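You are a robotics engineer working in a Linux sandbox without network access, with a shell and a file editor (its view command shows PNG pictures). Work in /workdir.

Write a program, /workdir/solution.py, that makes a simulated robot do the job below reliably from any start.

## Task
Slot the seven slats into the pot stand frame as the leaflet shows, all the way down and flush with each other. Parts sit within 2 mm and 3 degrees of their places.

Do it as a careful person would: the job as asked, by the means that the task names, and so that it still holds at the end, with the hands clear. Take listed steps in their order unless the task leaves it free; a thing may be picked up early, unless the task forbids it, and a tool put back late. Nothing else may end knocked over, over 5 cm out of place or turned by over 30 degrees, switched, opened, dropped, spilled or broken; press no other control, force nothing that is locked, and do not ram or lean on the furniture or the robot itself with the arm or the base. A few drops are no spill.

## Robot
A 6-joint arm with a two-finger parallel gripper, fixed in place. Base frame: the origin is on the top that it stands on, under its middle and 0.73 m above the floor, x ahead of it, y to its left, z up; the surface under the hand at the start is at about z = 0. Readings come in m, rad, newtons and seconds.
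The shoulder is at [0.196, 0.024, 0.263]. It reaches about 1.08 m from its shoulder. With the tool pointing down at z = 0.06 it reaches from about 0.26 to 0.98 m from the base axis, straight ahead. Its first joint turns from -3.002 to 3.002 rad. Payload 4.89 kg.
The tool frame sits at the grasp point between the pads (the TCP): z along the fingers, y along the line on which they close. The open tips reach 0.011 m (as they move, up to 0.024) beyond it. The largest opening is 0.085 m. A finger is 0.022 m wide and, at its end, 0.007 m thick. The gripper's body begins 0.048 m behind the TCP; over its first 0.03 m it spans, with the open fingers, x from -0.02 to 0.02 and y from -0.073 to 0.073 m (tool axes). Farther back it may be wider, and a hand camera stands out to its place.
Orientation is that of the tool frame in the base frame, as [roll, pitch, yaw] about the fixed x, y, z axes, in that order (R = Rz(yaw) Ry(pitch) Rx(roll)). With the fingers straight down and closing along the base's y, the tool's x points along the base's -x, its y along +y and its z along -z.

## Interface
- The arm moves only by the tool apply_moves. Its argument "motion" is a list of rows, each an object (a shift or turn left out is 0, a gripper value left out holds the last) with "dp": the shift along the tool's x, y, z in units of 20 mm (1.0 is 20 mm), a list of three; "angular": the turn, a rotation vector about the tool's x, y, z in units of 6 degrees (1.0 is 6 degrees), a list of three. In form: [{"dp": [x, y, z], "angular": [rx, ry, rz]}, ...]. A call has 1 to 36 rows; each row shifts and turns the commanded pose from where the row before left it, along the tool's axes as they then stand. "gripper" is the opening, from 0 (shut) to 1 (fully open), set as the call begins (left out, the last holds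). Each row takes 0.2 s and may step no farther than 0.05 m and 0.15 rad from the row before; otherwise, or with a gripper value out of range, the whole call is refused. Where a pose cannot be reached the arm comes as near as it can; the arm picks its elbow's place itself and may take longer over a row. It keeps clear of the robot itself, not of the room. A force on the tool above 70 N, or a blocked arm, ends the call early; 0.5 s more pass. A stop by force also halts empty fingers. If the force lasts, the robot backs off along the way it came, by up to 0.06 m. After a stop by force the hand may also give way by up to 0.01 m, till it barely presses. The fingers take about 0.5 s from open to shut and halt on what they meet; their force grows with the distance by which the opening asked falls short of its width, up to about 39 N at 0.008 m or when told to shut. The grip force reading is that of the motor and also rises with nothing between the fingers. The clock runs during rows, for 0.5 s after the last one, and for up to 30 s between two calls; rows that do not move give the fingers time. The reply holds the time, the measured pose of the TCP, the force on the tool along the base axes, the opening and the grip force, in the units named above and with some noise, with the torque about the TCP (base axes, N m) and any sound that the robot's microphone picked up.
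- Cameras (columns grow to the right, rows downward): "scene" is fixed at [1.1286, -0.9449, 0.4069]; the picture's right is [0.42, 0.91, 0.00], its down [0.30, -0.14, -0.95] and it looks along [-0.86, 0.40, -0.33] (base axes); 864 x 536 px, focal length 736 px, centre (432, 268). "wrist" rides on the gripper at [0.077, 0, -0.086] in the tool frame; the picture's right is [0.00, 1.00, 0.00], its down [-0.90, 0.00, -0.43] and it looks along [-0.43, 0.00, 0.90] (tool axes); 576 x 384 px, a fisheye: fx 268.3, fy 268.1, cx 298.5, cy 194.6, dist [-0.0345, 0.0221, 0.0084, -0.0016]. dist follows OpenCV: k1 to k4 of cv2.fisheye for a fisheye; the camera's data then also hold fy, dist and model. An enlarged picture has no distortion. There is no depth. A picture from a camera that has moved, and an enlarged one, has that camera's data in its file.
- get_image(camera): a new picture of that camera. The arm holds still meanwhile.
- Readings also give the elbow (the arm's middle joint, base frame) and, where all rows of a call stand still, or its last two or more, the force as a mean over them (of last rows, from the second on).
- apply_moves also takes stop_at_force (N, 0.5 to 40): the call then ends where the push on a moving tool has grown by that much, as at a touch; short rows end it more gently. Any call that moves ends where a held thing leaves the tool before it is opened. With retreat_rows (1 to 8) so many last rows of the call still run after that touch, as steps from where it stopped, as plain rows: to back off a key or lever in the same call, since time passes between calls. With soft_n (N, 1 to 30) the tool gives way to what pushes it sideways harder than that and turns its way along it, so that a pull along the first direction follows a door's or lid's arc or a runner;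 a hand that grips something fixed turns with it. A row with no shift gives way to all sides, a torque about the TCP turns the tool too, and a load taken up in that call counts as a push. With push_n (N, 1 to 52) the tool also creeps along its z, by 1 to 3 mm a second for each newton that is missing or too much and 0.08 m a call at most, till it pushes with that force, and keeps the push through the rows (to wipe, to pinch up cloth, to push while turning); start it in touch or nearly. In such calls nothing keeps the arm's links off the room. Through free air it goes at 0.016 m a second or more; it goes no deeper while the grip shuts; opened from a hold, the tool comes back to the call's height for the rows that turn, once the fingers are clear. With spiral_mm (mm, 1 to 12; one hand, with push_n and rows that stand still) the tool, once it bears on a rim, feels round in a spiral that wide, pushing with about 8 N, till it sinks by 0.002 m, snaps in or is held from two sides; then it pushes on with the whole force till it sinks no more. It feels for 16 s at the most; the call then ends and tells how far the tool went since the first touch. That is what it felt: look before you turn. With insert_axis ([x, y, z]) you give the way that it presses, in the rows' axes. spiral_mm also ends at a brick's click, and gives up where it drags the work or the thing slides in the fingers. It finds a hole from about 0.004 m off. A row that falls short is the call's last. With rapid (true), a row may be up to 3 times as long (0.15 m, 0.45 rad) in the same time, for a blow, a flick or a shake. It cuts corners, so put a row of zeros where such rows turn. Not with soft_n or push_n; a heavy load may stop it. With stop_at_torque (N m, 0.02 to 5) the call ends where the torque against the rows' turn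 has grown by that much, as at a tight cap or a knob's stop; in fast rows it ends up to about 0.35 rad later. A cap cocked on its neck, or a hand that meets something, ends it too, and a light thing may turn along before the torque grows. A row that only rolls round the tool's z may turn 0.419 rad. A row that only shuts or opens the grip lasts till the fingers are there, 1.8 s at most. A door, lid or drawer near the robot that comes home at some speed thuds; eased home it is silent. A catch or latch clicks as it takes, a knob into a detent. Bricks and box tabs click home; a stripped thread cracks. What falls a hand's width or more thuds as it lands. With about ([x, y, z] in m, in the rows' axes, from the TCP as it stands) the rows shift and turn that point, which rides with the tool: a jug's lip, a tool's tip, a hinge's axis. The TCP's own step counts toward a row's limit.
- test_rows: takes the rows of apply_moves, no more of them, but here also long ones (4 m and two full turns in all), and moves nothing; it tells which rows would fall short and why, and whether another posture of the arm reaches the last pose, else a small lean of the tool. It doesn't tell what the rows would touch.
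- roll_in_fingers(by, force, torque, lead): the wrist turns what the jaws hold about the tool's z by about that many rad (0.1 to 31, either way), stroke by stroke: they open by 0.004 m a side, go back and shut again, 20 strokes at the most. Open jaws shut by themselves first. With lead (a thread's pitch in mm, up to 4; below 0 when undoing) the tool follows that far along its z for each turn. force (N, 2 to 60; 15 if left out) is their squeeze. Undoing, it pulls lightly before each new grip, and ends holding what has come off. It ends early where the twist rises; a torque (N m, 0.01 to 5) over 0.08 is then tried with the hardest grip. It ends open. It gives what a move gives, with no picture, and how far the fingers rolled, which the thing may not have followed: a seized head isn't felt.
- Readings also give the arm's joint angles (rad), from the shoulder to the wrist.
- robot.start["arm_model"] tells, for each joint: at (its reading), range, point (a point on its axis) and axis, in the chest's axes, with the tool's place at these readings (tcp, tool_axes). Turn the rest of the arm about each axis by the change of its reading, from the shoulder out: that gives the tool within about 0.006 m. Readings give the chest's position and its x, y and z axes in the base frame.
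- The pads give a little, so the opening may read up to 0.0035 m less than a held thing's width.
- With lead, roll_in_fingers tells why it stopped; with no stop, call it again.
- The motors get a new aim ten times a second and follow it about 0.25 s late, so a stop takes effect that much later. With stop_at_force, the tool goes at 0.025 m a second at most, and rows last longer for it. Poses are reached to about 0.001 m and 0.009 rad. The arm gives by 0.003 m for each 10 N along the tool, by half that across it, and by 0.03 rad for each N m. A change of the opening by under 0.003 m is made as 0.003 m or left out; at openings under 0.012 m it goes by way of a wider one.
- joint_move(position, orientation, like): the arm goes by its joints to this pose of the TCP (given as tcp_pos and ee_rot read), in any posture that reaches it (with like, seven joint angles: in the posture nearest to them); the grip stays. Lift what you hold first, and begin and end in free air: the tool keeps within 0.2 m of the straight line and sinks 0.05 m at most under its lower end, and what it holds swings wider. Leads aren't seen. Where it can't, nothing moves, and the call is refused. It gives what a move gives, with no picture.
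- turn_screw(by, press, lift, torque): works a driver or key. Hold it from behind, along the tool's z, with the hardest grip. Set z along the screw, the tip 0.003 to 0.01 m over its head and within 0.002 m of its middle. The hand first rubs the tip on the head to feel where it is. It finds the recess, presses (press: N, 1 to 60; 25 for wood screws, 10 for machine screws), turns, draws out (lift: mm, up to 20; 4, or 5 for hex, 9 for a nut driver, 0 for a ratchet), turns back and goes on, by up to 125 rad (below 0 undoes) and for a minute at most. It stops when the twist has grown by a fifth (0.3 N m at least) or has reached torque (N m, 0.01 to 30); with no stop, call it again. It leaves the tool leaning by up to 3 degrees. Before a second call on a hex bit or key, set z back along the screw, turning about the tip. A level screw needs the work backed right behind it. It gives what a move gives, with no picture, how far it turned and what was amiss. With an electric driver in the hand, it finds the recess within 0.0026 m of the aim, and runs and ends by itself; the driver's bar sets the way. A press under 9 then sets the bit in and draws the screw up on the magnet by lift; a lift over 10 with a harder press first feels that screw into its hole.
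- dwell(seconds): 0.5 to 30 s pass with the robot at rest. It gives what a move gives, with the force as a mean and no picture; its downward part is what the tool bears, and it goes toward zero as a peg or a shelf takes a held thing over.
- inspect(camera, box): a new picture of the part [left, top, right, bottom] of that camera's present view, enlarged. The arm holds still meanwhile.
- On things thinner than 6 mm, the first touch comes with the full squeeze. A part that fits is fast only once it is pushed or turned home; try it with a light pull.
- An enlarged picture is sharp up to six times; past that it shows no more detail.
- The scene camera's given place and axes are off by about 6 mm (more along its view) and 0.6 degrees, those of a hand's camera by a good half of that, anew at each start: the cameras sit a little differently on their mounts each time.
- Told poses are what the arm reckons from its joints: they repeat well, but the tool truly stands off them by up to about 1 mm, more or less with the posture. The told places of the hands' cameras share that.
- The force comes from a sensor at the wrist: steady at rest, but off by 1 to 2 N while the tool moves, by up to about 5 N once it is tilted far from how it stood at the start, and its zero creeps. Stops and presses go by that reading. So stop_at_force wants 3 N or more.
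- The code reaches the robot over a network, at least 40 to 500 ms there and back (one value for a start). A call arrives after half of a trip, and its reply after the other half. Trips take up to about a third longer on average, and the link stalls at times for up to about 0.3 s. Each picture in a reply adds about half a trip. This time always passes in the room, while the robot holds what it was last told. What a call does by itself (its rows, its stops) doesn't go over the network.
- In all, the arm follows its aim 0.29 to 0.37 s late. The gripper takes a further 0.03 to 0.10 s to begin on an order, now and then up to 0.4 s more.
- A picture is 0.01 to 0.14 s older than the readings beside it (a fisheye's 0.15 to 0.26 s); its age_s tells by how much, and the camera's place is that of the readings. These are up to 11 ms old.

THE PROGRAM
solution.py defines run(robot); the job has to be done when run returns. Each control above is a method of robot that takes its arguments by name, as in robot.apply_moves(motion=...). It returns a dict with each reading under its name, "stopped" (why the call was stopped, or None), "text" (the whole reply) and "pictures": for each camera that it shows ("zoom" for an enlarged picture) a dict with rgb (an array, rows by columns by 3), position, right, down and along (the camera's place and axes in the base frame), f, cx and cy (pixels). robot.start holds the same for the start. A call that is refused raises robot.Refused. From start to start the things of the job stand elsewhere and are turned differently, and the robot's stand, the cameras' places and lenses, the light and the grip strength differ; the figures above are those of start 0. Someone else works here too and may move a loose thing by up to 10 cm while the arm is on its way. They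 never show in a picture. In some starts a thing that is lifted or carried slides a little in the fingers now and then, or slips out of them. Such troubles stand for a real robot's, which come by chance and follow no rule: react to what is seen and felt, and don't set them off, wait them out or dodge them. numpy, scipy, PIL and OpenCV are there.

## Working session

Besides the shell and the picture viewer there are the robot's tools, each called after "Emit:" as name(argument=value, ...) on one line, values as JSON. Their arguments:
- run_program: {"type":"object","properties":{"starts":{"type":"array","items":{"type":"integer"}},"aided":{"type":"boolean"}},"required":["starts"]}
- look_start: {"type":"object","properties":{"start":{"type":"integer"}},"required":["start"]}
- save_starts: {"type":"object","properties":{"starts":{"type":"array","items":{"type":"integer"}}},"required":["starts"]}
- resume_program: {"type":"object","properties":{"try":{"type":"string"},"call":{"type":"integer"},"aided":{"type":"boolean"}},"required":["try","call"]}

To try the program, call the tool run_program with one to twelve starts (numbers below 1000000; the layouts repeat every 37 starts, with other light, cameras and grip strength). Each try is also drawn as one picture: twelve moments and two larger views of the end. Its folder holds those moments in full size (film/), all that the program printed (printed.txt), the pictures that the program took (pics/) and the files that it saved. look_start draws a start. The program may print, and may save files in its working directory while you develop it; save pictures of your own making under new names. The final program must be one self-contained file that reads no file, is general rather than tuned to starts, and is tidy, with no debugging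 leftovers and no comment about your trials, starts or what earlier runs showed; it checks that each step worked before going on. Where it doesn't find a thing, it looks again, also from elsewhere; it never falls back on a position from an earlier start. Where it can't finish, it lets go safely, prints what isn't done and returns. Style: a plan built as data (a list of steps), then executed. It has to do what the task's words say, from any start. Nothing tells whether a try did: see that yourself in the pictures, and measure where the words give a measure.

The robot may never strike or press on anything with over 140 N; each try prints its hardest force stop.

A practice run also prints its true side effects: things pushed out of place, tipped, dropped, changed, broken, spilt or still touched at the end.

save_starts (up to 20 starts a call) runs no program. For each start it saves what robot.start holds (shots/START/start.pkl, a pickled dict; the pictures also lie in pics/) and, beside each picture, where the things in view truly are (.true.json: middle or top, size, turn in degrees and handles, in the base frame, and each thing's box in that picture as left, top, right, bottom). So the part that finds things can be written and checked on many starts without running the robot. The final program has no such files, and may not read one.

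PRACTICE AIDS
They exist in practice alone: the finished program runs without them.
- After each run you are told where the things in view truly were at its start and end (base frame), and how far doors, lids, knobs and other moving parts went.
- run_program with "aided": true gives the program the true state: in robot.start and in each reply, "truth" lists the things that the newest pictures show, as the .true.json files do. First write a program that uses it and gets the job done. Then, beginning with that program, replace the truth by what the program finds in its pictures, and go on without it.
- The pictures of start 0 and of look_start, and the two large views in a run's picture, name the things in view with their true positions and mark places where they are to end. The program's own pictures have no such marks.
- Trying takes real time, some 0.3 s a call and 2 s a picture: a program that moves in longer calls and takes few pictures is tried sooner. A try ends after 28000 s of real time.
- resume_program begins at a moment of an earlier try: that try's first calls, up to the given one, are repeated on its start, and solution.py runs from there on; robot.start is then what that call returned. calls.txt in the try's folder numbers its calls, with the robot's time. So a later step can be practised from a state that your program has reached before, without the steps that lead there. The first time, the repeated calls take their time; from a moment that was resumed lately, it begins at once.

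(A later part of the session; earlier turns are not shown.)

```bash
cd /workdir && cat p3_hand.py && cat p4_job.py
```

```text
# ------------------------------------------------------------------ the arm and hand

FULL_OPENING = 85 * MM
CAMERA_IN_TOOL = (77 * MM, 0, -86 * MM)
WIDE_BOX = [125, 10, 471, 366]
CLOSE_BOX = [160, 15, 436, 300]


def tip_reach(opening):
    """How far the finger tips stand beyond the TCP."""
    return float(np.interp(opening, np.array([17, 29, 42, 85]) * MM, np.array([24.3, 23.6, 22.2, 11]) * MM))


def finger_drop(pose, opening):
    """How far the fingers' lowest corner lies under the TCP."""
    return np.abs(pose[2, :3]) @ [11 * MM, opening / 2 + 7 * MM, tip_reach(opening)]


def gripper_bodies(opening):
    """The gripper's fingers, links and palm as convex bodies in the tool's axes."""
    tip, inner = tip_reach(opening), opening / 2
    finger = block((-12 * MM, inner, tip - 40 * MM), (12 * MM, inner + 15 * MM, tip + MM))
    links = np.vstack([block((-20 * MM, inner + MM, tip - 44 * MM), (20 * MM, inner + 24 * MM, tip - 32 * MM)),
                       block((-20 * MM, 9 * MM, -62 * MM), (20 * MM, 72 * MM, -44 * MM))])
    palm = block((-30 * MM, -45 * MM, -80 * MM), (22 * MM, 45 * MM, -57 * MM))
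    return [finger, links, finger * [1, -1, 1], links * [1, -1, 1], palm]


def tool_pose(position, yaw, lean=(0, 0, 0)):
    """The tool pointing down with its x along yaw, then leaned by a level rotation vector."""
    return make_pose(position, lean) @ level_pose(0, 0, 0, yaw) @ FLIP


def lean_of(pose):
    """The level rotation vector that takes straight down to the tool's z."""
    axis = np.cross([0, 0, -1], pose[:3, 2])
    size = np.linalg.norm(axis)
    return axis / max(size, 1e-9) * np.arctan2(size, -pose[2, 2])


class Hand:
    """Moves the tool along straight lines, works the fingers and takes pictures."""

    def __init__(self, robot):
        self.robot = robot
        self.reading = robot.start
        self.aim = self.pose
        seen = inverse(self.pose) @ camera_pose(robot.start["pictures"]["wrist"])
        self.mount = make_pose(CAMERA_IN_TOOL, seen[:3, :3])
        model = robot.start["arm_model"]
        points, axes = np.array(model["point"]), np.array(model["axis"])
        across = np.eye(3) - np.outer(axes[1], axes[1])
        self.hub = points[0] + robot.start["chest position"]
        self.arm_length = sum(np.linalg.norm(across @ (points[b] - points[a])) for a, b in ((1, 3), (3, 4)))
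        self.side_offset = abs((points[5] - points[0]) @ axes[1])
        self.wrist_offset = np.linalg.norm(across @ (points[6] - points[4]) - (
            (points[6] - points[4]) @ axes[6]) * axes[6])
        self.hand_length = (np.array(model["tcp"]) - points[5]) @ axes[6]

    @property
    def pose(self):
        turn = Rotation.from_euler("xyz", self.reading["ee_rot"]).as_matrix()
        return make_pose(self.reading["tcp_pos"], turn)

    @property
    def opening(self):
        return self.reading["width"]

    @property
    def holding(self):
        return abs(self.opening - THICK) < 2 * MM

    def outward(self, position):
        """Level direction from the first joint to the position."""
        away = np.append((position - self.hub)[:2], 0)
        return away / np.linalg.norm(away)

    def inward_yaw(self, position):
        away = self.outward(position)
        return np.arctan2(-away[1], -away[0])

    def twist(self, pose):
        """The tool's yaw from the middle of the wrist's range, where the camera faces the base."""
        upright = make_pose(rotation=-lean_of(pose)) @ pose
        return wrap(yaw_of(upright) - self.inward_yaw(pose[:3, 3]))

    def slack(self, pose):
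        """How far the arm is from being fully stretched at this tool pose."""
        wrist = pose[:3, 3] - self.hand_length * pose[:3, 2] - self.hub
        out = np.sqrt(max(wrist[0] ** 2 + wrist[1] ** 2 - self.side_offset ** 2, 0))
        lean = np.arctan2(pose[:3, 2] @ self.outward(pose[:3, 3]), -pose[2, 2])
        return self.arm_length - np.hypot(out - self.wrist_offset * np.cos(lean),
                                          wrist[2] - self.wrist_offset * np.sin(lean))

    def path(self, start, goal, step):
        """Poses along a straight line, turning the way round that the wrist allows."""
        leans, twists = [lean_of(p) for p in (start, goal)], [self.twist(p) for p in (start, goal)]
        swing = abs(wrap(self.inward_yaw(goal[:3, 3]) - self.inward_yaw(start[:3, 3])))
        turn = abs(twists[1] - twists[0]) + np.linalg.norm(leans[1] - leans[0]) + 1.5 * swing
        count = int(np.ceil(max(np.linalg.norm(goal[:3, 3] - start[:3, 3]) / step, turn / 0.13, 1)))
        poses = []
        for share in np.arange(1, count + 1) / count:
            position, twist, lean = [a + share * (b - a) for a, b in
                                     ((start[:3, 3], goal[:3, 3]), twists, leans)]
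            poses.append(tool_pose(position, twist + self.inward_yaw(position), lean))
        return poses

    def move(self, *goals, step=30 * MM, opening=None, settle=0, touch=None):
        """Go through the goals; with touch, only until that force is felt. True if it got there."""
        poses = [self.aim]
        for goal in goals:
            poses += self.path(poses[-1], goal, step)
        poses += [poses[-1]] * settle
        options = {} if opening is None else {"gripper": opening / FULL_OPENING}
        if touch:
            options["stop_at_force"] = touch
        for first in range(0, len(poses) - 1, 36):
            leg = poses[first:first + 37]
            changes = [inverse(a) @ b for a, b in zip(leg, leg[1:])]
            rows = [{"dp": (c[:3, 3] / (20 * MM)).tolist(), "angular": (turn_of(c) / (6 * DEG)).tolist()}
                    for c in changes]
            self.reading = self.robot.apply_moves(motion=rows, **options)
            if self.reading["stopped"] or not close(leg[-1], self.pose, 8 * MM, 2.5 * DEG):
                nearest = min(leg, key=lambda pose: np.linalg.norm(pose[:3, 3] - self.pose[:3, 3]))
                on_course = close(nearest, self.pose, step + 8 * MM, DEG)
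                self.aim = make_pose(self.pose[:3, 3], (nearest if on_course else self.pose)[:3, :3])
                return False
            self.aim = leg[-1]
        return True

    def toward(self, goal, **options):
        """Move by what the measured pose lacks of the goal."""
        return self.move(self.aim @ inverse(self.pose) @ goal, **options)

    def work_down(self, force, radius):
        """Push straight down with that force while circling a little, as one eases a part in."""
        axes = self.aim[:3, :3]
        ring = np.array([(0, 0), (1, 0), (0, 1), (-1, 0), (0, -1), (1, 0), (0, 0)]) * radius
        steps = [level_pose(0, 0, 0, yaw_of(self.aim))[:3, :2] @ step @ axes for step in np.diff(ring, axis=0)]
        rows = [{"dp": (dp / (20 * MM)).tolist()} for step in steps for dp in (step, 0 * step)]
        self.reading = self.robot.apply_moves(motion=rows, push_n=force, insert_axis=(-axes[2]).tolist())
        self.aim = make_pose(self.pose[:3, 3], axes)

    def set_opening(self, opening):
        self.move(opening=opening, settle=1)

    def look(self, box=None):
        """A view from the hand camera: all of it, or the box enlarged."""
        if box is None:
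            picture = self.robot.get_image(camera="wrist")["pictures"]["wrist"]
        else:
            picture = self.robot.inspect(camera="wrist", box=box)["pictures"]["zoom"]
        bodies = [carry(self.pose, body) for body in gripper_bodies(self.opening)]
        return View(picture, self.pose @ self.mount, bodies)

    def look_from_room(self):
        picture = self.robot.get_image(camera="scene")["pictures"]["scene"]
        return View(picture, camera_pose(picture))


# ------------------------------------------------------------------ the job

class Trouble(Exception):
    """A step did not work out."""


Seat = namedtuple("Seat", "size colour offset")

HIGH = 0.34
SURVEY = 0.24
CARRY = 0.09
HOVER = 44 * MM
BITE = {"long": 12 * MM, "short": 7.5 * MM}
ENTRY = {"long": 12 * MM, "short": 20 * MM}
SPARE = {"long": 5 * MM, "short": 2.5 * MM}
TIP = tip_reach(THICK)
IN_HAND = (6 * MM, 0.6 * MM, 1.5 * MM, 0.3 * DEG, 3 * DEG, 0.4 * DEG)


def seat_pose(frame, seat):
    if seat.size == "long":
        return frame @ level_pose(0, seat.offset, POCKET_FLOOR, 0)
    return frame @ level_pose(seat.offset, 0, POCKET_FLOOR, np.pi / 2)


def same_way(pose, other):
    """The part's pose, turned end for end if need be, to point as the other does."""
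    return pose if pose[:3, 0] @ other[:3, 0] > 0 else pose @ HALF_TURN


class Job:
    def __init__(self, robot):
        self.hand = Hand(robot)
        self.frame = None
        self.table = None
        self.visited = []
        self.filled = []
        self.taken_at = None

    # ---- getting about

    def facing(self, position, twist=0.0):
        position = np.asarray(position, float)
        return tool_pose(position, self.hand.inward_yaw(position) + twist)

    def over_frame(self, height, twist, shift=(0, 0)):
        return self.facing([*(self.frame[:2, 3] + shift), height], twist)

    def reaching(self, point, axis, back):
        """The most upright tool pose in reach, back from the point, whose jaws lie along axis."""
        hand = self.hand
        out = hand.outward(point)
        axis = -axis if axis @ out > 0 else axis
        for lean in np.arange(0, 41) * DEG:
            z = out * np.sin(lean) - np.array([0, 0, np.cos(lean)])
            y = np.cross(z, axis)
            y /= np.linalg.norm(y)
            pose = make_pose(point - back * z, np.column_stack([np.cross(y, z), y, z]))
            if hand.slack(pose) > 3 * MM:
                return pose
        raise Trouble("a slat lies out of reach")

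    def rise(self, height=CARRY):
        if self.hand.aim[2, 3] < height:
            self.hand.move(at_height(self.hand.aim, height), step=15 * MM)

    def travel(self, goal, **options):
        """Turn over the frame, where there is room, then go straight to the goal."""
        hand = self.hand
        self.rise()
        middle = self.over_frame(max(CARRY, goal[2, 3]), 0)[:3, 3]
        if not hand.move(tool_pose(middle, yaw_of(hand.aim)), tool_pose(middle, yaw_of(goal)), goal, **options):
            raise Trouble("the arm was held up on its way")

    # ---- finding things

    def seated_solids(self):
        return [solid for seat in self.filled for solid in placed_solids(seat.size, seat_pose(self.frame, seat))]

    def spot_frame(self, position, height):
        """Look down at the position from that height; True if the frame stands about there."""
        hand = self.hand
        radius = np.clip(np.linalg.norm((position - hand.hub)[:2]), 0.45, 0.82)
        hand.move(self.facing([*(hand.hub + radius * hand.outward(position))[:2], height]), settle=3)
        view = hand.look()
        score, guess = frame_places(TopMap([view], hand.aim[:2, 3], 0.45, 3 * MM, (3 * MM, 17 * MM)), 1)[0]
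        fit = fit_part([view], "frame", "brown", guess, (20 * MM, 20 * MM, 5 * MM, 0, 0, 10 * DEG), 8 * MM)
        if score > 0.3 and fit.sound:
            self.frame = at_height(fit.pose, HEIGHT / 2)
        return score > 0.3 and fit.sound

    def find_frame(self):
        hand = self.hand
        if self.frame is not None:
            self.rise(SURVEY)
            if self.spot_frame(self.frame[:3, 3], SURVEY):
                return
        self.rise(HIGH)
        room = TopMap([hand.look_from_room()], hand.hub, 1.1, 5 * MM, (3 * MM, 17 * MM))
        if not any(self.spot_frame(place[:3, 3], HIGH) for _, place in frame_places(room)):
            raise Trouble("the frame was not found")

    def calibrate(self):
        """Learn how the hand camera sits on its mount from views of the frame from all sides."""
        hand = self.hand
        views = []
        for height, twist, shift, box in (
                (SURVEY, 0, (0, 0), None), (SURVEY, 115, (0, 0), None), (0.12, 115, (0, 0), WIDE_BOX),
                (0.14, 0, (0.04, 0), WIDE_BOX), (0.14, 0, (-0.04, 0), WIDE_BOX),
                (0.12, -115, (0, 0), WIDE_BOX), (SURVEY, -115, (0, 0), None)):
            hand.move(self.over_frame(height, twist * DEG, shift), settle=3)
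            views.append(hand.look(box))
        error, frame = fit_mount(views, self.frame)
        fits = [fit_part([view], "frame", "brown", frame, reach=2 * MM) for view in views]
        if not all(fit.sound and close(fit.pose, frame, 2 * MM, DEG) for fit in fits):
            raise Trouble("the views of the frame disagree")
        hand.mount, self.frame = hand.mount @ error, frame
        self.map_table([view for view in views if view.fisheye is not None])

    def map_table(self, views):
        self.table = TopMap(views, self.frame[:2, 3], 0.46, 2 * MM)
        self.visited = []

    def survey(self):
        views = []
        self.rise(SURVEY)
        for twist in (-115, 0, 115):
            self.hand.move(self.over_frame(SURVEY, twist * DEG), settle=3)
            views.append(self.hand.look())
        self.map_table(views)

    def loose_places(self, top, seat):
        """Likely places of such a slat outside the filled seats: the clearest, then the nearest first."""
        taken = self.visited + [seat_pose(self.frame, other) for other in self.filled]
        places = [(score, place) for score, place in slat_places(top, seat.size, seat.colour, 6)
                  if score > 0.4 and all(distance(place, other) > 15 * MM for other in taken)]
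        hub = make_pose(self.hand.hub)
        return [place for _, place in sorted(places, key=lambda p: distance(p[1], hub) / 4 - p[0])]

    def look_closely(self, seat, guess):
        """The pose of such a slat at or near the guess, or None."""
        hand = self.hand
        side = guess[:3, 1] * -np.sign(guess[:3, 1] @ hand.outward(guess[:3, 3]))
        self.travel(self.reaching(guess[:3, 3] + 0.03 * side + [0, 0, 0.10], guess[:3, 0], 0),
                    opening=FULL_OPENING, settle=3)
        view = hand.look(WIDE_BOX)
        places = self.loose_places(TopMap([view], guess[:2, 3], 0.2, 2 * MM), seat)
        for place in sorted(places, key=lambda p: distance(p, guess))[:3]:
            fit = fit_part([view], seat.size, seat.colour, place, reach=9 * MM)
            if fit.sound and fit.support > 0.7:
                return at_height(fit.pose, HEIGHT / 2)
        return None

    def find_slat(self, seat):
        for fresh in (False, True):
            if fresh:
                self.survey()
            for guess in self.loose_places(self.table, seat)[:2]:
                slat = self.look_closely(seat, guess)
                self.visited.append(guess if slat is None else slat)
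                if slat is not None:
                    return slat
        raise Trouble("no such slat was found")

    # ---- handling a slat

    def grasp_for(self, seat, slat):
        """The tool pose and opening that take the slat by its middle."""
        height = HEIGHT - BITE[seat.size]
        grasp = self.reaching(np.append(slat[:2, 3], height), slat[:3, 0], TIP)
        opening = 21 * MM + 10 * MM * np.sin(np.linalg.norm(lean_of(grasp)))
        height = max(height, 1.5 * MM + (opening / 2 + 7 * MM) * abs(grasp[2, 1]) + 11 * MM * abs(grasp[2, 0]))
        return self.reaching(np.append(slat[:2, 3], height), slat[:3, 0], TIP), opening

    def pick(self, seat, slat):
        """Take the slat and lift it. Gives its pose in the tool's axes."""
        hand = self.hand
        grasp, opening = self.grasp_for(seat, slat)
        hand.move(nudged(grasp, [0, 0, -25 * MM, 0, 0, 0]), opening=opening, settle=3, touch=8)
        slat = same_way(slat, grasp)
        fit = fit_part([hand.look(WIDE_BOX)], seat.size, seat.colour, slat, reach=3 * MM)
        if not (fit.sound_in_front and close(fit.pose, slat, 4 * MM, 3 * DEG)):
            raise Trouble("the slat is no longer where it was")
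        slat = at_height(fit.pose, HEIGHT / 2)
        grasp, _ = self.grasp_for(seat, slat)
        hand.toward(grasp, step=4 * MM, touch=5)
        if not close(hand.pose, grasp, 3 * MM, 2 * DEG):
            raise Trouble("the fingers met something beside the slat")
        hand.set_opening(0)
        if not hand.holding:
            raise Trouble("the fingers missed the slat")
        held, self.taken_at = inverse(hand.pose) @ slat, hand.pose
        self.rise()
        if not hand.holding:
            raise Trouble("the slat slipped out of the fingers")
        return make_pose(held[:3, 3] * [1, 0, 1], (0, -np.arctan2(held[2, 0], held[0, 0]), 0)) @ FLIP

    def sight_seat(self, seat, grip):
        """Hover over the seat and measure both it and the held slat. Gives the seat and the grip."""
        hand = self.hand
        slat = at_height(seat_pose(self.frame, seat), HOVER)
        goal = min((pose @ inverse(grip) for pose in (slat, slat @ HALF_TURN)), key=lambda p: abs(hand.twist(p)))
        if distance(goal, hand.aim) > 10 * MM:
            self.travel(at_height(goal, CARRY))
        hand.move(goal, step=5 * MM, touch=5, settle=3)
        if not hand.holding:
            raise Trouble("the slat slipped out of the fingers")
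        view = hand.look(WIDE_BOX)
        held = fit_part([view], seat.size, seat.colour, hand.pose @ grip, IN_HAND)
        if not held.sound_in_front:
            raise Trouble("the slat has shifted in the fingers")
        frame = fit_part([view], "frame", "brown", self.frame,
                         hidden=self.seated_solids() + placed_solids(seat.size, held.pose))
        if not frame.sound:
            raise Trouble("the frame is no longer where it was")
        self.frame = at_height(frame.pose, HEIGHT / 2)
        return same_way(seat_pose(frame.pose, seat), held.pose), inverse(hand.pose) @ held.pose

    def line_up(self, seat, target, grip):
        """Bring the slat over the target. The arm's steps are coarse, so its misses are averaged out."""
        hand = self.hand
        goal = target @ inverse(grip)
        ends = np.array([[-1, 0, 0], [1, 0, 0]]) * LENGTH[seat.size] / 2 - [0, 0, HEIGHT / 2]
        hand.toward(goal, step=4 * MM, touch=5, settle=2)
        for count in range(2, 7):
            miss = inverse(hand.pose) @ goal
            aim = nudged(hand.aim, np.append(miss[:3, 3], turn_of(miss)) / count)
            hand.move(raised(nudged(aim, [2 * MM, 2 * MM, 0, 0, 0, 1.5 * DEG]), 2 * MM), aim, settle=2)
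            off = carry(inverse(target) @ hand.pose @ grip, ends) - ends
            print("miss", off.ravel() / MM)
            if np.abs(off[:, :2]).max() < (0.3 + 0.1 * count) * MM:
                return

    def insert(self, seat, grip):
        """Lower the held slat into its pockets, as deep as the fingers can follow, and let go."""
        hand = self.hand
        for _ in range(4):
            home, grip = self.sight_seat(seat, grip)
            self.line_up(seat, raised(home, ENTRY[seat.size] + 3 * MM), grip)
            lowest = (home @ inverse(grip))[2, 3]
            if seat.size == "short":
                lowest = max(lowest, POCKET_FLOOR + HEIGHT + finger_drop(hand.pose, THICK))
            hand.move(raised(hand.aim, lowest - hand.pose[2, 3]), step=MM, touch=8, settle=1)
            print("above", (hand.pose[2, 3] - lowest) / MM, ((hand.pose @ grip)[2, 3] - home[2, 3]) / MM)
            if hand.holding and hand.pose[2, 3] > lowest + SPARE[seat.size]:
                hand.work_down(6, 1.2 * MM)
                print("above", "wiggled", (hand.pose[2, 3] - lowest) / MM, ((hand.pose @ grip)[2, 3] - home[2, 3]) / MM)
            if not hand.holding or hand.pose[2, 3] < lowest + SPARE[seat.size]:
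                hand.set_opening(19 * MM)
                return
            hand.move(raised(hand.aim, HOVER - (hand.pose @ grip)[2, 3]), step=3 * MM)
        raise Trouble("the slat does not go into its pockets")

    def put_back(self):
        """Set the held slat down where it was taken from."""
        hand = self.hand
        self.travel(raised(self.taken_at, 40 * MM))
        hand.move(raised(self.taken_at, -4 * MM), step=2 * MM, touch=6)
        hand.set_opening(22 * MM)

    def press(self, seat, force):
        """Press on the seat's middle with shut fingers. Gives how far the slat stands proud."""
        hand = self.hand
        top = seat_pose(self.frame, seat)[:3, 3] + [0, 0, HEIGHT / 2]
        goal = tool_pose(top + [0, 0, tip_reach(0)], yaw_of(hand.aim))
        self.rise(goal[2, 3] + 18 * MM)
        hand.move(raised(goal, 18 * MM), opening=0, settle=2)
        hand.move(raised(goal, -10 * MM), step=1.5 * MM, touch=force)
        proud = hand.pose[2, 3] - goal[2, 3]
        print("proud", proud / MM)
        self.rise()
        return proud

    def seen_in_seat(self, view, seat):
        top = np.array([[x, 0, HEIGHT / 2] for x in np.linspace(-0.47, 0.47, 40) * LENGTH[seat.size]])
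        if seat.size == "long":
            top = top[np.abs(top[:, :1] - NOTCHES["long"]).min(axis=1) > NOTCH / 2 + 2 * MM]
        points = carry(seat_pose(self.frame, seat), top)
        clear = sample(view.clear, view.project(points)) > 0.5
        share = view.layer_at(seat.colour, points[clear]).mean() if clear.any() else 0
        print("seen", seat, share, clear.mean())
        return share > 0.7

    def place(self, seat):
        grip = self.pick(seat, self.find_slat(seat))
        self.insert(seat, grip)
        if abs(self.press(seat, 12)) > 1.5 * MM:
            raise Trouble("the slat is not all the way down")
        self.hand.move(opening=FULL_OPENING, settle=4)
        if not self.seen_in_seat(self.hand.look(WIDE_BOX), seat):
            raise Trouble("the slat is not in its seat")
        self.filled.append(seat)

    def finish(self):
        self.hand.move(self.over_frame(0.14, self.hand.twist(self.hand.aim)), opening=FULL_OPENING, settle=3)
        view = self.hand.look(WIDE_BOX)
        for seat in self.filled:
            self.seen_in_seat(view, seat)

    def recover(self):
        hand = self.hand
        if hand.holding:
            hand.look(WIDE_BOX)
            self.robot_scene()
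            self.put_back()
        self.rise(0.12)
        hand.move(opening=FULL_OPENING, settle=4)
        hand.look(WIDE_BOX)
        self.robot_scene()
        self.find_frame()
        self.survey()

    def robot_scene(self):
        view = self.hand.look_from_room()
        c = view.project(self.hand.pose[:3, 3][None] * [1, 1, 0.5])[0]
        self.hand.robot.inspect(camera="scene", box=[int(np.clip(v, 0, m)) for v, m in zip((c[0] - 150, c[1] - 100, c[0] + 150, c[1] + 100), (864, 536, 864, 536))])


PLAN = [
    (Job.find_frame,),
    (Job.calibrate,),
    (Job.place, Seat("long", "red", 0)),
    (Job.place, Seat("long", "pale", PITCH)),
    (Job.place, Seat("long", "pale", -PITCH)),
    (Job.place, Seat("short", "pale", PITCH / 2)),
    (Job.place, Seat("short", "pale", -PITCH / 2)),
    (Job.place, Seat("short", "red", 1.5 * PITCH)),
    (Job.place, Seat("short", "red", -1.5 * PITCH)),
    (Job.finish,),
]


def run(robot):
    job = Job(robot)
    for action, *arguments in PLAN:
        for attempt in range(3):
            try:
                action(job, *arguments)
                break
            except Trouble as trouble:
                print("TROUBLE", action.__name__, arguments, trouble)
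                try:
                    job.recover()
                except SystemError:
                    return
        else:
            return
```

```bash
cd /workdir && cat hooks.py dev.py exp_play.py stat.sh t14.py t15.py show.py
```

```text
# ---- development hooks (not in the final file)
import pickle, sys, traceback
np.set_printoptions(suppress=True,precision=2,linewidth=200)
_LOG=open('log.txt','w'); _REC=[]
def _log(*a): print(*a,file=_LOG); _LOG.flush()
def _p6(T): return np.r_[T[:3,3]*1000,np.degrees(Rotation.from_matrix(T[:3,:3]).as_euler('xyz'))]
_print=print
def print(*a,**k):
    if 'file' not in k: _print('>>',*a,file=_LOG)
    if a and a[0] in ('miss','above','proud','seen','dbg'): return
    _print(*a,**k)
def _who(n=2): return sys._getframe(n).f_code.co_name
_N=[0]
_move=Hand.move
def move(self,*g,**k):
    ok=_move(self,*g,**k); r=self.reading; _N[0]+=1
    e=''
    if g: d=inverse(g[-1])@self.pose; e=np.r_[d[:3,3]*1000,turn_of(d)/DEG]
    t=r['text'].split('\n'); extra=[x[:90] for x in t if not any(x.startswith(w) for w in ('clock','tcp_pos','ee_rot','ft_force','moment','width','finger_force','joint','elbow','chest','mean'))]; extra=[x for x in extra if not x.startswith('stopped in row') or 'force on' not in x]
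    _log(f"  #{_CALL[0]} {r['clock']:.1f} {_who()} z={r['tcp_pos'][2]*1000:.1f} lean={np.linalg.norm(lean_of(self.pose))/DEG:.0f} err",e,'F',r['ft_force'],'M',r['moment'],'w',round(r['width']*1000,1),'' if ok else 'NOT-THERE',extra or '')
    return ok
Hand.move=move
_vi=View.__init__
def vi(self,picture,pose,blockers=()):
    _vi(self,picture,pose,blockers); self.n=len(_REC)
    pic={k:v for k,v in picture.items() if k!='rgb'}
    _REC.append(dict(pic=pic,jpg=cv2.imencode('.png',np.asarray(picture['rgb'])[...,::-1])[1],pose=pose,blockers=blockers,fits=[],who=_who(3)))
View.__init__=vi
_look=Hand.look
def look(self,box=None):
    v=_look(self,box); _REC[v.n].update(tool=self.pose,opening=self.opening,who=_who(),truth=_TRUTH[0]); _log('  view',v.n,_who()); return v
Hand.look=look
_fit=fit_part
def fit_part(views,shape,colour,guess,*a,**k):
    f=_fit(views,shape,colour,guess,*a,**k)
    for v in views: _REC[v.n]['fits'].append((shape,colour,guess,a,k,f.pose,f.support))
    _log('    fit',_who(),shape,colour,'sup %.2f'%f.support,f.sides,'n',sum(len(e.points) for e in f.edges),'at',_p6(f.pose),'chg',_p6(inverse(guess)@f.pose))
    return f
_fm=fit_mount
def fit_mount(views,frame):
    m,f=_fm(views,frame); _log('  mount',_p6(m),'frame',_p6(f))
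    for v in views: _REC[v.n]['pose']=v.pose
    return m,f
_sp=slat_places
def slat_places(top,size,colour,*a,**k):
    o=_sp(top,size,colour,*a,**k); _log('    places',size,colour,[(round(s,2),*[int(x) for x in _p6(p)[[0,1,5]]]) for s,p in o]); return o
class _Spy:
    def __init__(s,r): s.r=r; s.start=r.start; s.Refused=r.Refused; s.last={}; s.calls=0
    def __getattr__(s,n):
        f=getattr(s.r,n)
        def g(**k):
            o=f(**k); s.calls+=1; _CALL[0]=s.calls
            if n in('inspect','get_image'):
                _TRUTH[0]=o.get('truth')
                for t in (o.get('truth') or []):
                    if 'slat' in t['name'] or 'frame' in t['name']:
                        key=(t['name'],tuple(t['centre']),t['yaw'],t['tilt'])
                        if key not in s.last: _log('      TRUE',t['name'],[round(x*1000) for x in t['centre']],t['yaw'],t['tilt'],t['foot_top_z'])
                        s.last[key]=1
            return o
        return g
_CALL=[0]; _TRUTH=[None]
_run=run
def run(robot):
    try: _run(_Spy(robot))
    except Exception: _log(traceback.format_exc()); raise
    finally: pickle.dump(_REC,open('rec.pkl','wb'))
import pickle,json,glob,os,sys,time
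import numpy as np
np.set_printoptions(suppress=True,precision=2,linewidth=200)
for f in sorted(glob.glob('/workdir/p[0-9]_*.py')): exec(compile(open(f).read(),f,'exec'))
def draw(view,fits,k=1):
    im=cv2.resize(view.rgb[...,::-1].astype(np.uint8),None,fx=k,fy=k,interpolation=cv2.INTER_CUBIC)
    for shape,fit in fits:
        pts,_=outline(view,shape,fit.pose,())
        if len(pts):
            for p in (view.project(carry(fit.pose,pts))+.5)*k-.5: cv2.circle(im,tuple(np.round(p*16).astype(int)),8,(0,255,255),-1,shift=4)
        for e in fit.edges:
            if e.view is view and len(e.points):
                er=edge_errors(e,fit.pose)
                for p,r in zip((e.pixels+.5)*k-.5,er): cv2.circle(im,tuple(np.round(p*16).astype(int)),10,(255,0,0) if abs(r)<1.3 else (255,0,255),-1,shift=4)
    return im
def layers(v):
    L=v.layers
    return np.clip(L['mat'][...,None]*[0,120,0]+L['red'][...,None]*[0,0,255]+L['pale'][...,None]*[0,255,255]+L['brown'][...,None]*[255,80,80],0,255).astype(np.uint8)
def mosaic(ims,n,name='/workdir/viz/a.png',s=1):
    h=max(i.shape[0] for i in ims); w=max(i.shape[1] for i in ims)
    ims=[cv2.copyMakeBorder(i,0,h-i.shape[0],0,w-i.shape[1],0) for i in ims]
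    while len(ims)%n: ims.append(np.zeros_like(ims[0]))
    o=np.vstack([np.hstack(ims[i:i+n]) for i in range(0,len(ims),n)])
    cv2.imwrite(name,o if s==1 else cv2.resize(o,None,fx=s,fy=s,interpolation=cv2.INTER_AREA))
def p6(T): return np.r_[T[:3,3]*1000,np.degrees(Rotation.from_matrix(T[:3,:3]).as_euler('xyz'))]
def loadpic(path):
    d=json.load(open(path.replace('.png','.json'))); d['rgb']=cv2.imread(path)[...,::-1].copy(); return d
def loadrec(run):
    run=sorted(glob.glob(f'/workdir/runs/{run}*'))[0]
    return pickle.load(open(run+'/rec.pkl','rb'))
def recview(r):
    pic=dict(r['pic']); pic['rgb']=cv2.imdecode(r['jpg'],1)[...,::-1].copy()
    return View(pic,r['pose'],r['blockers'])
def refit(r,v=None):
    v=v or recview(r)
    return v,[(s,fit_part([v],s,c,g,*a,**k)) for s,c,g,a,k,_,_ in r['fits']]

def run(robot):
    R=pickle.load(open(f'/workdir/runs/{RUN}/rec.pkl','rb')); r=R[VIEW]
    robot=_Spy(robot)
    st=pickle.load(open(f'/workdir/shots/{START}/start.pkl','rb'))
    robot.start={**st,**robot.start,'pictures':st['pictures']}
    job=Job(robot); hand=job.hand
    hand.mount=inverse(r['tool'])@r['pose']@make_pose((0,-0.25*MM,0.5*MM))
    job.frame=r['fits'][1][5]; grip=inverse(r['tool'])@r['fits'][0][5]
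    seats=[p[1] for p in PLAN if len(p)>1]; job.filled=seats[:NF]; seat=seats[NF]
    for trial in range(6):
        home,grip=job.sight_seat(seat,grip)
        target=raised(home,ENTRY[seat.size]+3*MM)
        goal=target@make_pose((0.4*MM,0,0))@inverse(grip)
        hand.move(hand.aim@inverse(hand.pose)@goal,step=4*MM,settle=2)
        m=inverse(hand.pose)@goal
        aim=nudged(hand.aim,np.r_[m[:3,3],turn_of(m)]/2)
        hand.move(nudged(aim,[2*MM,2*MM,0,0,0,1.5*DEG]),aim,settle=2)
        ab=lambda: round(((hand.pose @ grip)[2, 3] - home[2, 3])/MM,1)
        end=(home[2,3]+HEIGHT/2+TIP+0.7*MM) if seat.size=='short' else (raised(home,2*MM)@inverse(grip))[2,3]
        hand.move(raised(hand.aim,end-hand.pose[2,3]),step=MM,touch=8,settle=1)
        _log('RES',ab(),(hand.pose[2,3]-end)/MM)
        if hand.pose[2,3]-end<1*MM: break
        hand.move(raised(hand.aim,HOVER-home[2,3]-ab()*MM),step=3*MM)
    a0=hand.aim
    for d in [(0,0),(2,0),(-2,0),(2,0),(-2,0),(0,0),(0,2),(0,-2),(0,2),(0,-2)]:
        hand.move(nudged(a0,[d[0]*MM,d[1]*MM,0,0,0,0]),step=MM,settle=3)
        view=hand.look(WIDE_BOX)
        held=fit_part([view],seat.size,seat.colour,hand.pose@grip,IN_HAND,reach=2*MM)
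        frame=fit_part([view],'frame','brown',job.frame,hidden=job.seated_solids()+placed_solids(seat.size,held.pose)); job.frame=frame.pose
        home=same_way(seat_pose(frame.pose,seat),held.pose)
        _log('RES',d,'rel',_p6(inverse(home)@held.pose),'F',hand.reading['ft_force'],'frame',_p6(frame.pose)[[0,1,2,5]],'grip',_p6(inverse(grip)@inverse(hand.pose)@held.pose))
        hand.look([250,20,350,120])
    pickle.dump(_REC,open('rec.pkl','wb'))
#!/bin/bash
for r in /workdir/runs/$1*; do echo -n "$(basename $r) "; grep -h ">> above\|>> proud" $r/log.txt | awk '{if($2=="proud") printf "P%.1f | ",$3; else if($3=="wiggled") printf "W(%.1f,%.1f) ",$4,$5; else printf "(%.1f,%.1f) ",$3,$4}'; echo; grep -h "NOT-THERE \[\|left the tool" $r/log.txt | awk '{printf "    %s %s %s %s ",$1,$2,$3,$4; print substr($0,index($0,"NOT-THERE"))}'; done
from dev import *
ims=[]
for a in sys.argv[1:]:
    run,n=a.split(':'); r=loadrec(run)[int(n)]
    v,f=refit(r); ims.append(draw(v,f,float(os.environ.get('K',1.3))))
    for (s,x),o in zip(f,r['fits']): print(a,s,'%.2f'%x.support,x.sides,p6(inverse(o[2])@x.pose),p6(x.pose))
mosaic(ims,int(os.environ.get('N',2)))
from dev import *
from multiprocessing import Pool
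def one(run):
    R=pickle.load(open(run+'/rec.pkl','rb')); out=[]
    cal=[r for r in R if r['who']=='calibrate' and r['pic'].get('dist') is not None][:3]
    if len(cal)<3: return ''
    T={}
    for r in [r for r in R if r['who']=='calibrate'][:7]:
        for t in r['truth']:
            if 'slat' in t['name'] or 'frame' in t['name']: T[(t['name'],*t['centre'])]=t
    F=[t for t in T.values() if 'frame' in t['name']][0]; frame=level_pose(*F['centre'],F['yaw']*DEG)
    top=TopMap([recview(r) for r in cal],frame[:2,3],0.46,2*MM); og=open_ground(top,frame)
    tr=[];fa=[]
    for sz in('long','short'):
      for col in('red','pale'):
        for s,p in slat_places(top,sz,col):
            o=top.mean(og,p,patch((0,60),(0,30),6))
            m=[t['name'] for t in T.values() if 'slat' in t['name'] and np.linalg.norm(p[:2,3]-t['centre'][:2])<(.012 if t['name'].startswith(sz) else .04)]
            if f'{sz} {col} slat' in m: tr.append('%.2f/%.2f'%(s,o))
            elif s>0.35 and not m: fa.append('%.2f/%.2f'%(s,o))
    return f'{run[5:]} {len(tr)} '+' '.join(sorted(tr)[:3])+'  FALSE '+' '.join(sorted(fa)[::-1][:5])
for o in Pool(2).map(one,sorted(glob.glob('runs/01[67]_*')+['runs/011_start1','runs/011_start13'])): print(o)
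from dev import *
R=loadrec(sys.argv[1]); ims=[]
k=float(os.environ.get('K',1.5))
for n in map(int,sys.argv[2:]):
    v,f=refit(R[n]); ims.append(draw(v,f,k))
    for (s,x),o in zip(f,R[n]['fits']): print(n,s,'%.2f'%x.support,x.sides,p6(inverse(o[2])@x.pose),p6(x.pose))
mosaic(ims,int(os.environ.get('N',2)))
```

View /workdir/start0/pics/000_scene.png

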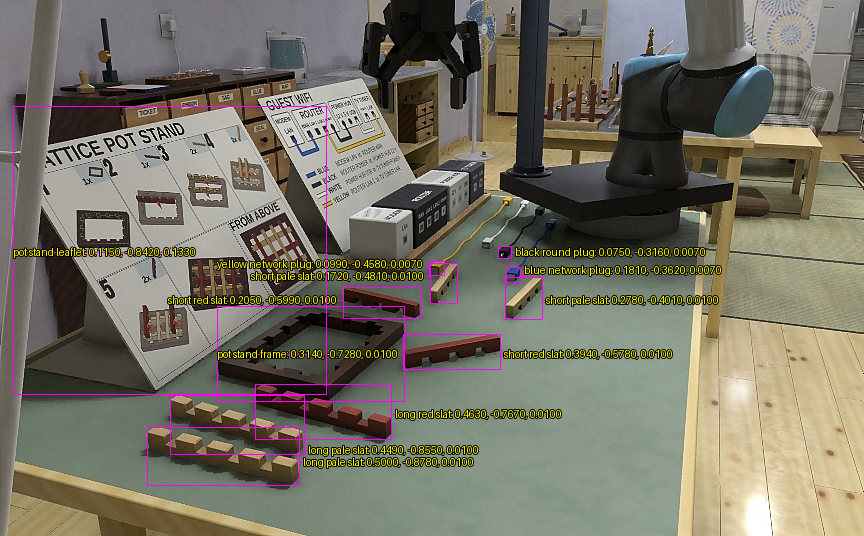

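```bash
cd /workdir && cat exp_start.py; ls runs | tail -40; cat runs/017_start11/log.txt | sed -n '/#14[0-9]/,$p' | cut -c1-260 | head -80
```

```text
def run(robot):
    hand=Hand(robot); P=hand.pose
    out=hand.outward(P[:3,3]); side=np.cross([0,0,1],out)
    def rows(ds): return [{'dp':(P[:3,:3].T@d/0.02).tolist()} for d in ds]
    up=np.array([0,0,1.])
    for name,d in dict(zero=0*up,up=.03*up,down=-.03*up,out=.03*out,inn=-.03*out,side=.03*side,side5=.049*side,side10=.1*side,back=-.03*side,upside=.03*up+.03*side).items():
        r=robot.test_rows(motion=rows([d]))
        _print(name,r['text'][:330].replace('\n',' | '))
002_start1
004_start0
005_start0
006_start0
007_start1
007_start3
008_start0
009_start0
010_start0
011_start0
011_start1
011_start13
011_start2
012_start0
013_start0
014_start0
015_start0
016_start0
016_start2
016_start4
016_start5
016_start6
016_start7
016_start8
016_start9
017_start10
017_start11
017_start12
017_start14
017_start15
017_start16
017_start17
017_start18
017_start19
017_start20
017_start21
017_start27
018_start21
  #140 307.8 press z=51.9 lean=0 err [-0.13  0.4  -9.6   0.03  0.06  0.02] F [-0.7, -0.1, 0.2] M [0.02, -0.09, 0.02] w 0.0 NOT-THERE 
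>> proud -0.3999999999999976
  #141 309.1 rise z=89.8 lean=0 err [-0.07 -0.07  0.2   0.03  0.06  0.02] F [-0.5, 0.5, -1.3] M [-0.08, -0.08, -0.02] w 0.0  
  #142 311.3 place z=89.8 lean=0 err  F [-0.3, 0.6, -1.1] M [-0.08, -0.04, -0.01] w 84.8  
      TRUE long pale slat [251, -601, 18] -42.0 0 [0.008, 0.028]
      TRUE short red slat [187, -592, 18] 49.0 0 [0.008, 0.028]
  view 32 place
>> seen Seat(size='short', colour='red', offset=0.054000000000000006) 1.0 1.0
    places short red [(0.9, 303, -455, 84), (0.84, 515, -627, 115), (0.69, 357, -717, 31), (0.51, 327, -733, 24), (0.06, 373, -707, 24), (0.05, 0, -727, 44)]
  #144 320.2 travel z=110.2 lean=0 err [ 0.37  0.02 -0.2   0.09  0.    0.09] F [-0.6, -0.4, -1.3] M [0.03, -0.09, -0.01] w 84.8  
  view 33 look_closely
    places short red [(0.89, 507, -627, 115), (0.04, 515, -645, 120), (0.02, 503, -609, 115), (0.0, 525, -663, 120), (0.0, 521, -615, 132), (0.0, 491, -595, 120)]
    fit look_closely short red sup 0.89 [1. 1. 1. 1.] n 137 at [ 506.82 -627.31   10.05    0.      0.    114.82] chg [-0.07  0.35  0.05  0.    0.   -1.18]
  #146 324.5 pick z=62.4 lean=0 err [ 0.51 -0.12 -0.6  -0.21 -0.4  -0.12] F [-0.5, -0.3, -1.3] M [0.05, -0.09, 0.0] w 21.2  
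  view 34 pick
    fit pick short red sup 0.98 [1.   1.   1.   1.01] n 180 at [ 506.27 -627.09    9.9     0.      0.    114.85] chg [ 0.44  0.41 -0.1   0.    0.    0.03]
  #148 326.9 toward z=36.4 lean=0 err [-0.04  0.28 -0.2  -0.   -0.4  -0.14] F [-0.2, -0.7, -0.5] M [0.1, -0.04, -0.01] w 21.2  
  #149 328.1 set_opening z=36.8 lean=0 err  F [-0.5, 0.1, 0.1] M [-0.05, -0.13, 0.02] w 12.0  
  #150 329.6 rise z=90.5 lean=0 err [ 0.13  0.14 -0.5  -0.41 -0.11 -0.14] F [0.1, -0.9, -2.2] M [0.14, 0.0, -0.01] w 12.0  
  #151 331.1 travel z=89.6 lean=0 err [126.47  88.76   1.03   0.09   0.02 -66.96] F [0.0, -0.1, -1.5] M [0.02, 0.0, -0.02] w 0.0 NOT-THERE ['stopped in row 4: the held thing left the tool; the commanded pose is now the measured one']
>> TROUBLE place [Seat(size='short', colour='red', offset=-0.054000000000000006)] the arm was held up on its way
  #152 332.5 rise z=120.3 lean=0 err [ 0.62 -0.15 -0.3  -0.23 -0.11  0.09] F [0.5, -0.1, -1.9] M [0.01, 0.05, -0.02] w 0.0  
  #153 334.7 recover z=120.0 lean=0 err  F [0.5, -0.2, -1.7] M [0.04, 0.05, -0.02] w 85.3  
      TRUE short red slat [471, -632, 6] 119.0 90 [0.0, 0.012]
  view 35 recover
  #157 337.7 rise z=240.2 lean=0 err [ 0.98 -0.2  -0.19 -0.23  0.    0.09] F [-0.1, -0.2, -1.0] M [0.03, -0.02, -0.02] w 85.3  
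  #158 340.5 spot_frame z=238.8 lean=0 err [ 0.85 -1.    1.2  -0.32  0.11  0.01] F [0.2, -0.2, -0.8] M [0.05, 0.01, -0.01] w 85.3  
  view 37 spot_frame
    fit spot_frame frame brown sup 1.00 [1. 1. 1. 1.] n 151 at [ 226.77 -626.8     9.22    0.      0.    138.46] chg [ 0.7  -0.02 -0.78  0.    0.   -1.54]
  #160 345.8 survey z=238.8 lean=0 err [-0.66  0.12  1.2   0.02  0.34 -0.03] F [-0.4, 0.2, -0.5] M [-0.03, -0.05, 0.0] w 85.3  
  view 38 survey
  #162 350.6 survey z=238.6 lean=0 err [ 0.44 -0.47  1.4  -0.32 -0.    0.26] F [-0.1, -0.3, -1.2] M [0.04, -0.02, -0.01] w 85.3  
  view 39 survey
  #164 355.4 survey z=238.5 lean=0 err [ 0.45  0.51  1.5  -0.09 -0.29  0.2 ] F [0.4, -0.9, -0.6] M [0.13, 0.05, 0.0] w 85.3  
  view 40 survey
    places short red [(0.97, 470, -632, 120), (0.4, 182, -590, 48), (0.13, 218, -620, 132), (0.08, 232, -608, 115), (0.08, 206, -634, 159), (0.07, -1, -728, 44)]
  #166 366.0 travel z=110.4 lean=0 err [ 0.49  0.76 -0.4  -0.26 -0.29 -0.09] F [-0.4, -0.3, -0.7] M [0.03, -0.08, -0.01] w 85.3  
  view 41 look_closely
    places short red [(0.99, 466, -630, 120), (0.06, 478, -644, 127), (0.0, 468, -612, 120), (0.0, 390, -610, 28), (0.0, 396, -628, 12), (0.0, 446, -616, 139)]
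    fit look_closely short red sup 0.39 [0.4 1.  0.  1. ] n 91 at [ 468.06 -633.87    9.92    0.      0.    119.4 ] chg [-3.3   0.41 -0.08  0.    0.   -0.6 ]
  #168 369.4 rise z=240.1 lean=0 err [ 0.43  0.26 -0.1  -0.26 -0.29 -0.09] F [-0.9, -0.3, -1.7] M [0.04, -0.13, -0.01] w 85.3  
  #169 374.5 survey z=238.8 lean=1 err [ 0.08  0.29  1.2   0.21  0.52 -0.15] F [0.3, -0.3, -1.2] M [0.06, 0.03, -0.02] w 85.3  
  view 42 survey
  #171 379.3 survey z=238.3 lean=0 err [-0.2  -0.02  1.7  -0.32  0.11 -0.02] F [-0.5, -0.3, 0.1] M [0.06, -0.07, -0.01] w 85.3  
  view 43 survey
  #173 384.1 survey z=238.5 lean=0 err [ 0.17 -0.25  1.5  -0.09 -0.29 -0.14] F [-0.3, 0.3, -0.8] M [-0.04, -0.06, 0.0] w 85.3  
  view 44 survey
    places short red [(0.98, 470, -632, 120), (0.42, 182, -590, 48), (0.13, 218, -620, 132), (0.08, 232, -608, 115), (0.08, 206, -634, 159), (0.07, -1, -728, 44)]
  #175 394.8 travel z=109.2 lean=1 err [ 0.28  0.52  0.8  -0.49 -0.23 -0.32] F [-0.7, 0.0, -0.4] M [0.0, -0.11, 0.0] w 85.3  
  view 45 look_closely
    places short red [(0.99, 466, -632, 120), (0.03, 478, -646, 127), (0.01, 464, -614, 108), (0.0, 444, -616, 139), (0.0, 452, -646, 147), (0.0, 484, -666, 112)]
    fit look_closely short red sup 0.37 [0.33 1.   0.   1.  ] n 94 at [ 468.25 -634.09    9.88    0.      0.    119.41] chg [-1.86 -0.64 -0.12  0.    0.   -0.59]
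>> TROUBLE place [Seat(size='short', colour='red', offset=-0.054000000000000006)] no such slat was found
  #177 396.6 rise z=119.6 lean=1 err [ 0.85  0.73  0.4  -0.49 -0.23 -0.32] F [-1.0, 0.1, -1.7] M [-0.02, -0.15, -0.02] w 85.3  
  #178 398.2 recover z=119.9 lean=1 err  F [-0.9, 0.2, -1.9] M [-0.03, -0.15, 0.0] w 85.3  
  view 46 recover
  #182 401.3 rise z=240.4 lean=1 err [ 0.62  0.72 -0.4  -0.49 -0.29 -0.32] F [0.2, 0.0, -1.4] M [0.0, 0.0, -0.01] w 85.3  
  #183 404.3 spot_frame z=238.2 lean=0 err [ 0.44 -0.47  1.8  -0.21  0.11 -0.02] F [0.1, -0.3, -1.0] M [0.06, 0.0, 0.0] w 85.3  
  view 48 spot_frame
    fit spot_frame frame brown sup 1.00 [1. 1. 1. 1.] n 151 at [ 227.01 -626.64    9.24    0.      0.    138.43] chg [ 1.85 -2.57 -0.76  0.    0.   -1.57]
  #185 409.6 survey z=238.5 lean=0 err [-0.8   0.1   1.5   0.21  0.17 -0.29] F [0.1, -0.8, -0.7] M [0.1, 0.0, -0.01] w 85.3  
  view 49 survey
  #187 414.3 survey z=238.2 lean=0 err [ 0.15 -0.8   1.8  -0.32  0.23 -0.23] F [-0.7, -0.3, -1.5] M [0.04, -0.11, 0.0] w 85.3  
  view 50 survey
  #189 419.1 survey z=238.2 lean=0 err [ 0.39  0.64  1.8  -0.03 -0.34 -0.12] F [-0.3, 0.3, -1.6] M [-0.04, -0.07, -0.01] w 85.3  
  view 51 survey
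    places short red [(0.97, 471, -632, 120), (0.38, 183, -590, 48), (0.13, 217, -618, 132), (0.08, 233, -608, 115), (0.08, 207, -634, 159), (0.07, 195, -576, 44)]
  #191 429.2 travel z=109.8 lean=0 err [ 0.69  0.48  0.2  -0.44 -0.17 -0.09] F [-0.6, -0.4, -1.1] M [0.05, -0.09, 0.0] w 85.3  
  view 52 look_closely
    places short red [(0.98, 467, -630, 120), (0.06, 479, -644, 127), (0.0, 469, -612, 120), (0.0, 391, -610, 28), (0.0, 397, -628, 12), (0.0, 457, -598, 108)]
    fit look_closely short red sup 0.38 [0.4  1.   0.   0.98] n 91 at [ 468.28 -633.62    9.88    0.      0.    119.39] chg [-3.22  0.39 -0.12  0.    0.   -0.61]
  #193 432.6 rise z=239.4 lean=1 err [ 0.66  0.35  0.6  -0.44 -0.29 -0.09] F [0.1, -0.5, -1.4] M [0.07, 0.0, -0.01] w 85.3  
  #194 437.8 survey z=238.2 lean=0 err [-0.55  0.36  1.8   0.09  0.4  -0.18] F [0.0, -0.1, -1.9] M [0.02, -0.01, -0.01] w 85.3  
  view 53 survey
  #196 442.6 survey z=237.8 lean=0 err [-0.09 -0.65  2.2  -0.21  0.23  0.11] F [0.2, -0.9, -1.1] M [0.14, 0.0, 0.0] w 85.3  
  view 54 survey
  #198 447.3 survey z=238.1 lean=0 err [ 0.91  0.17  1.9   0.09 -0.4  -0.12] F [-0.7, -0.2, -0.9] M [0.03, -0.1, 0.0] w 85.3  
  view 55 survey
    places short red [(0.97, 471, -632, 120), (0.41, 183, -590, 48), (0.14, 217, -618, 132), (0.08, 233, -608, 115), (0.08, 207, -634, 159), (0.07, 229, -632, 144)]
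  #200 457.5 travel z=109.0 lean=0 err [ 0.23  0.68  1.   -0.38  0.23 -0.21] F [-0.1, -0.4, -1.3] M [0.05, -0.03, 0.02] w 85.3  
```

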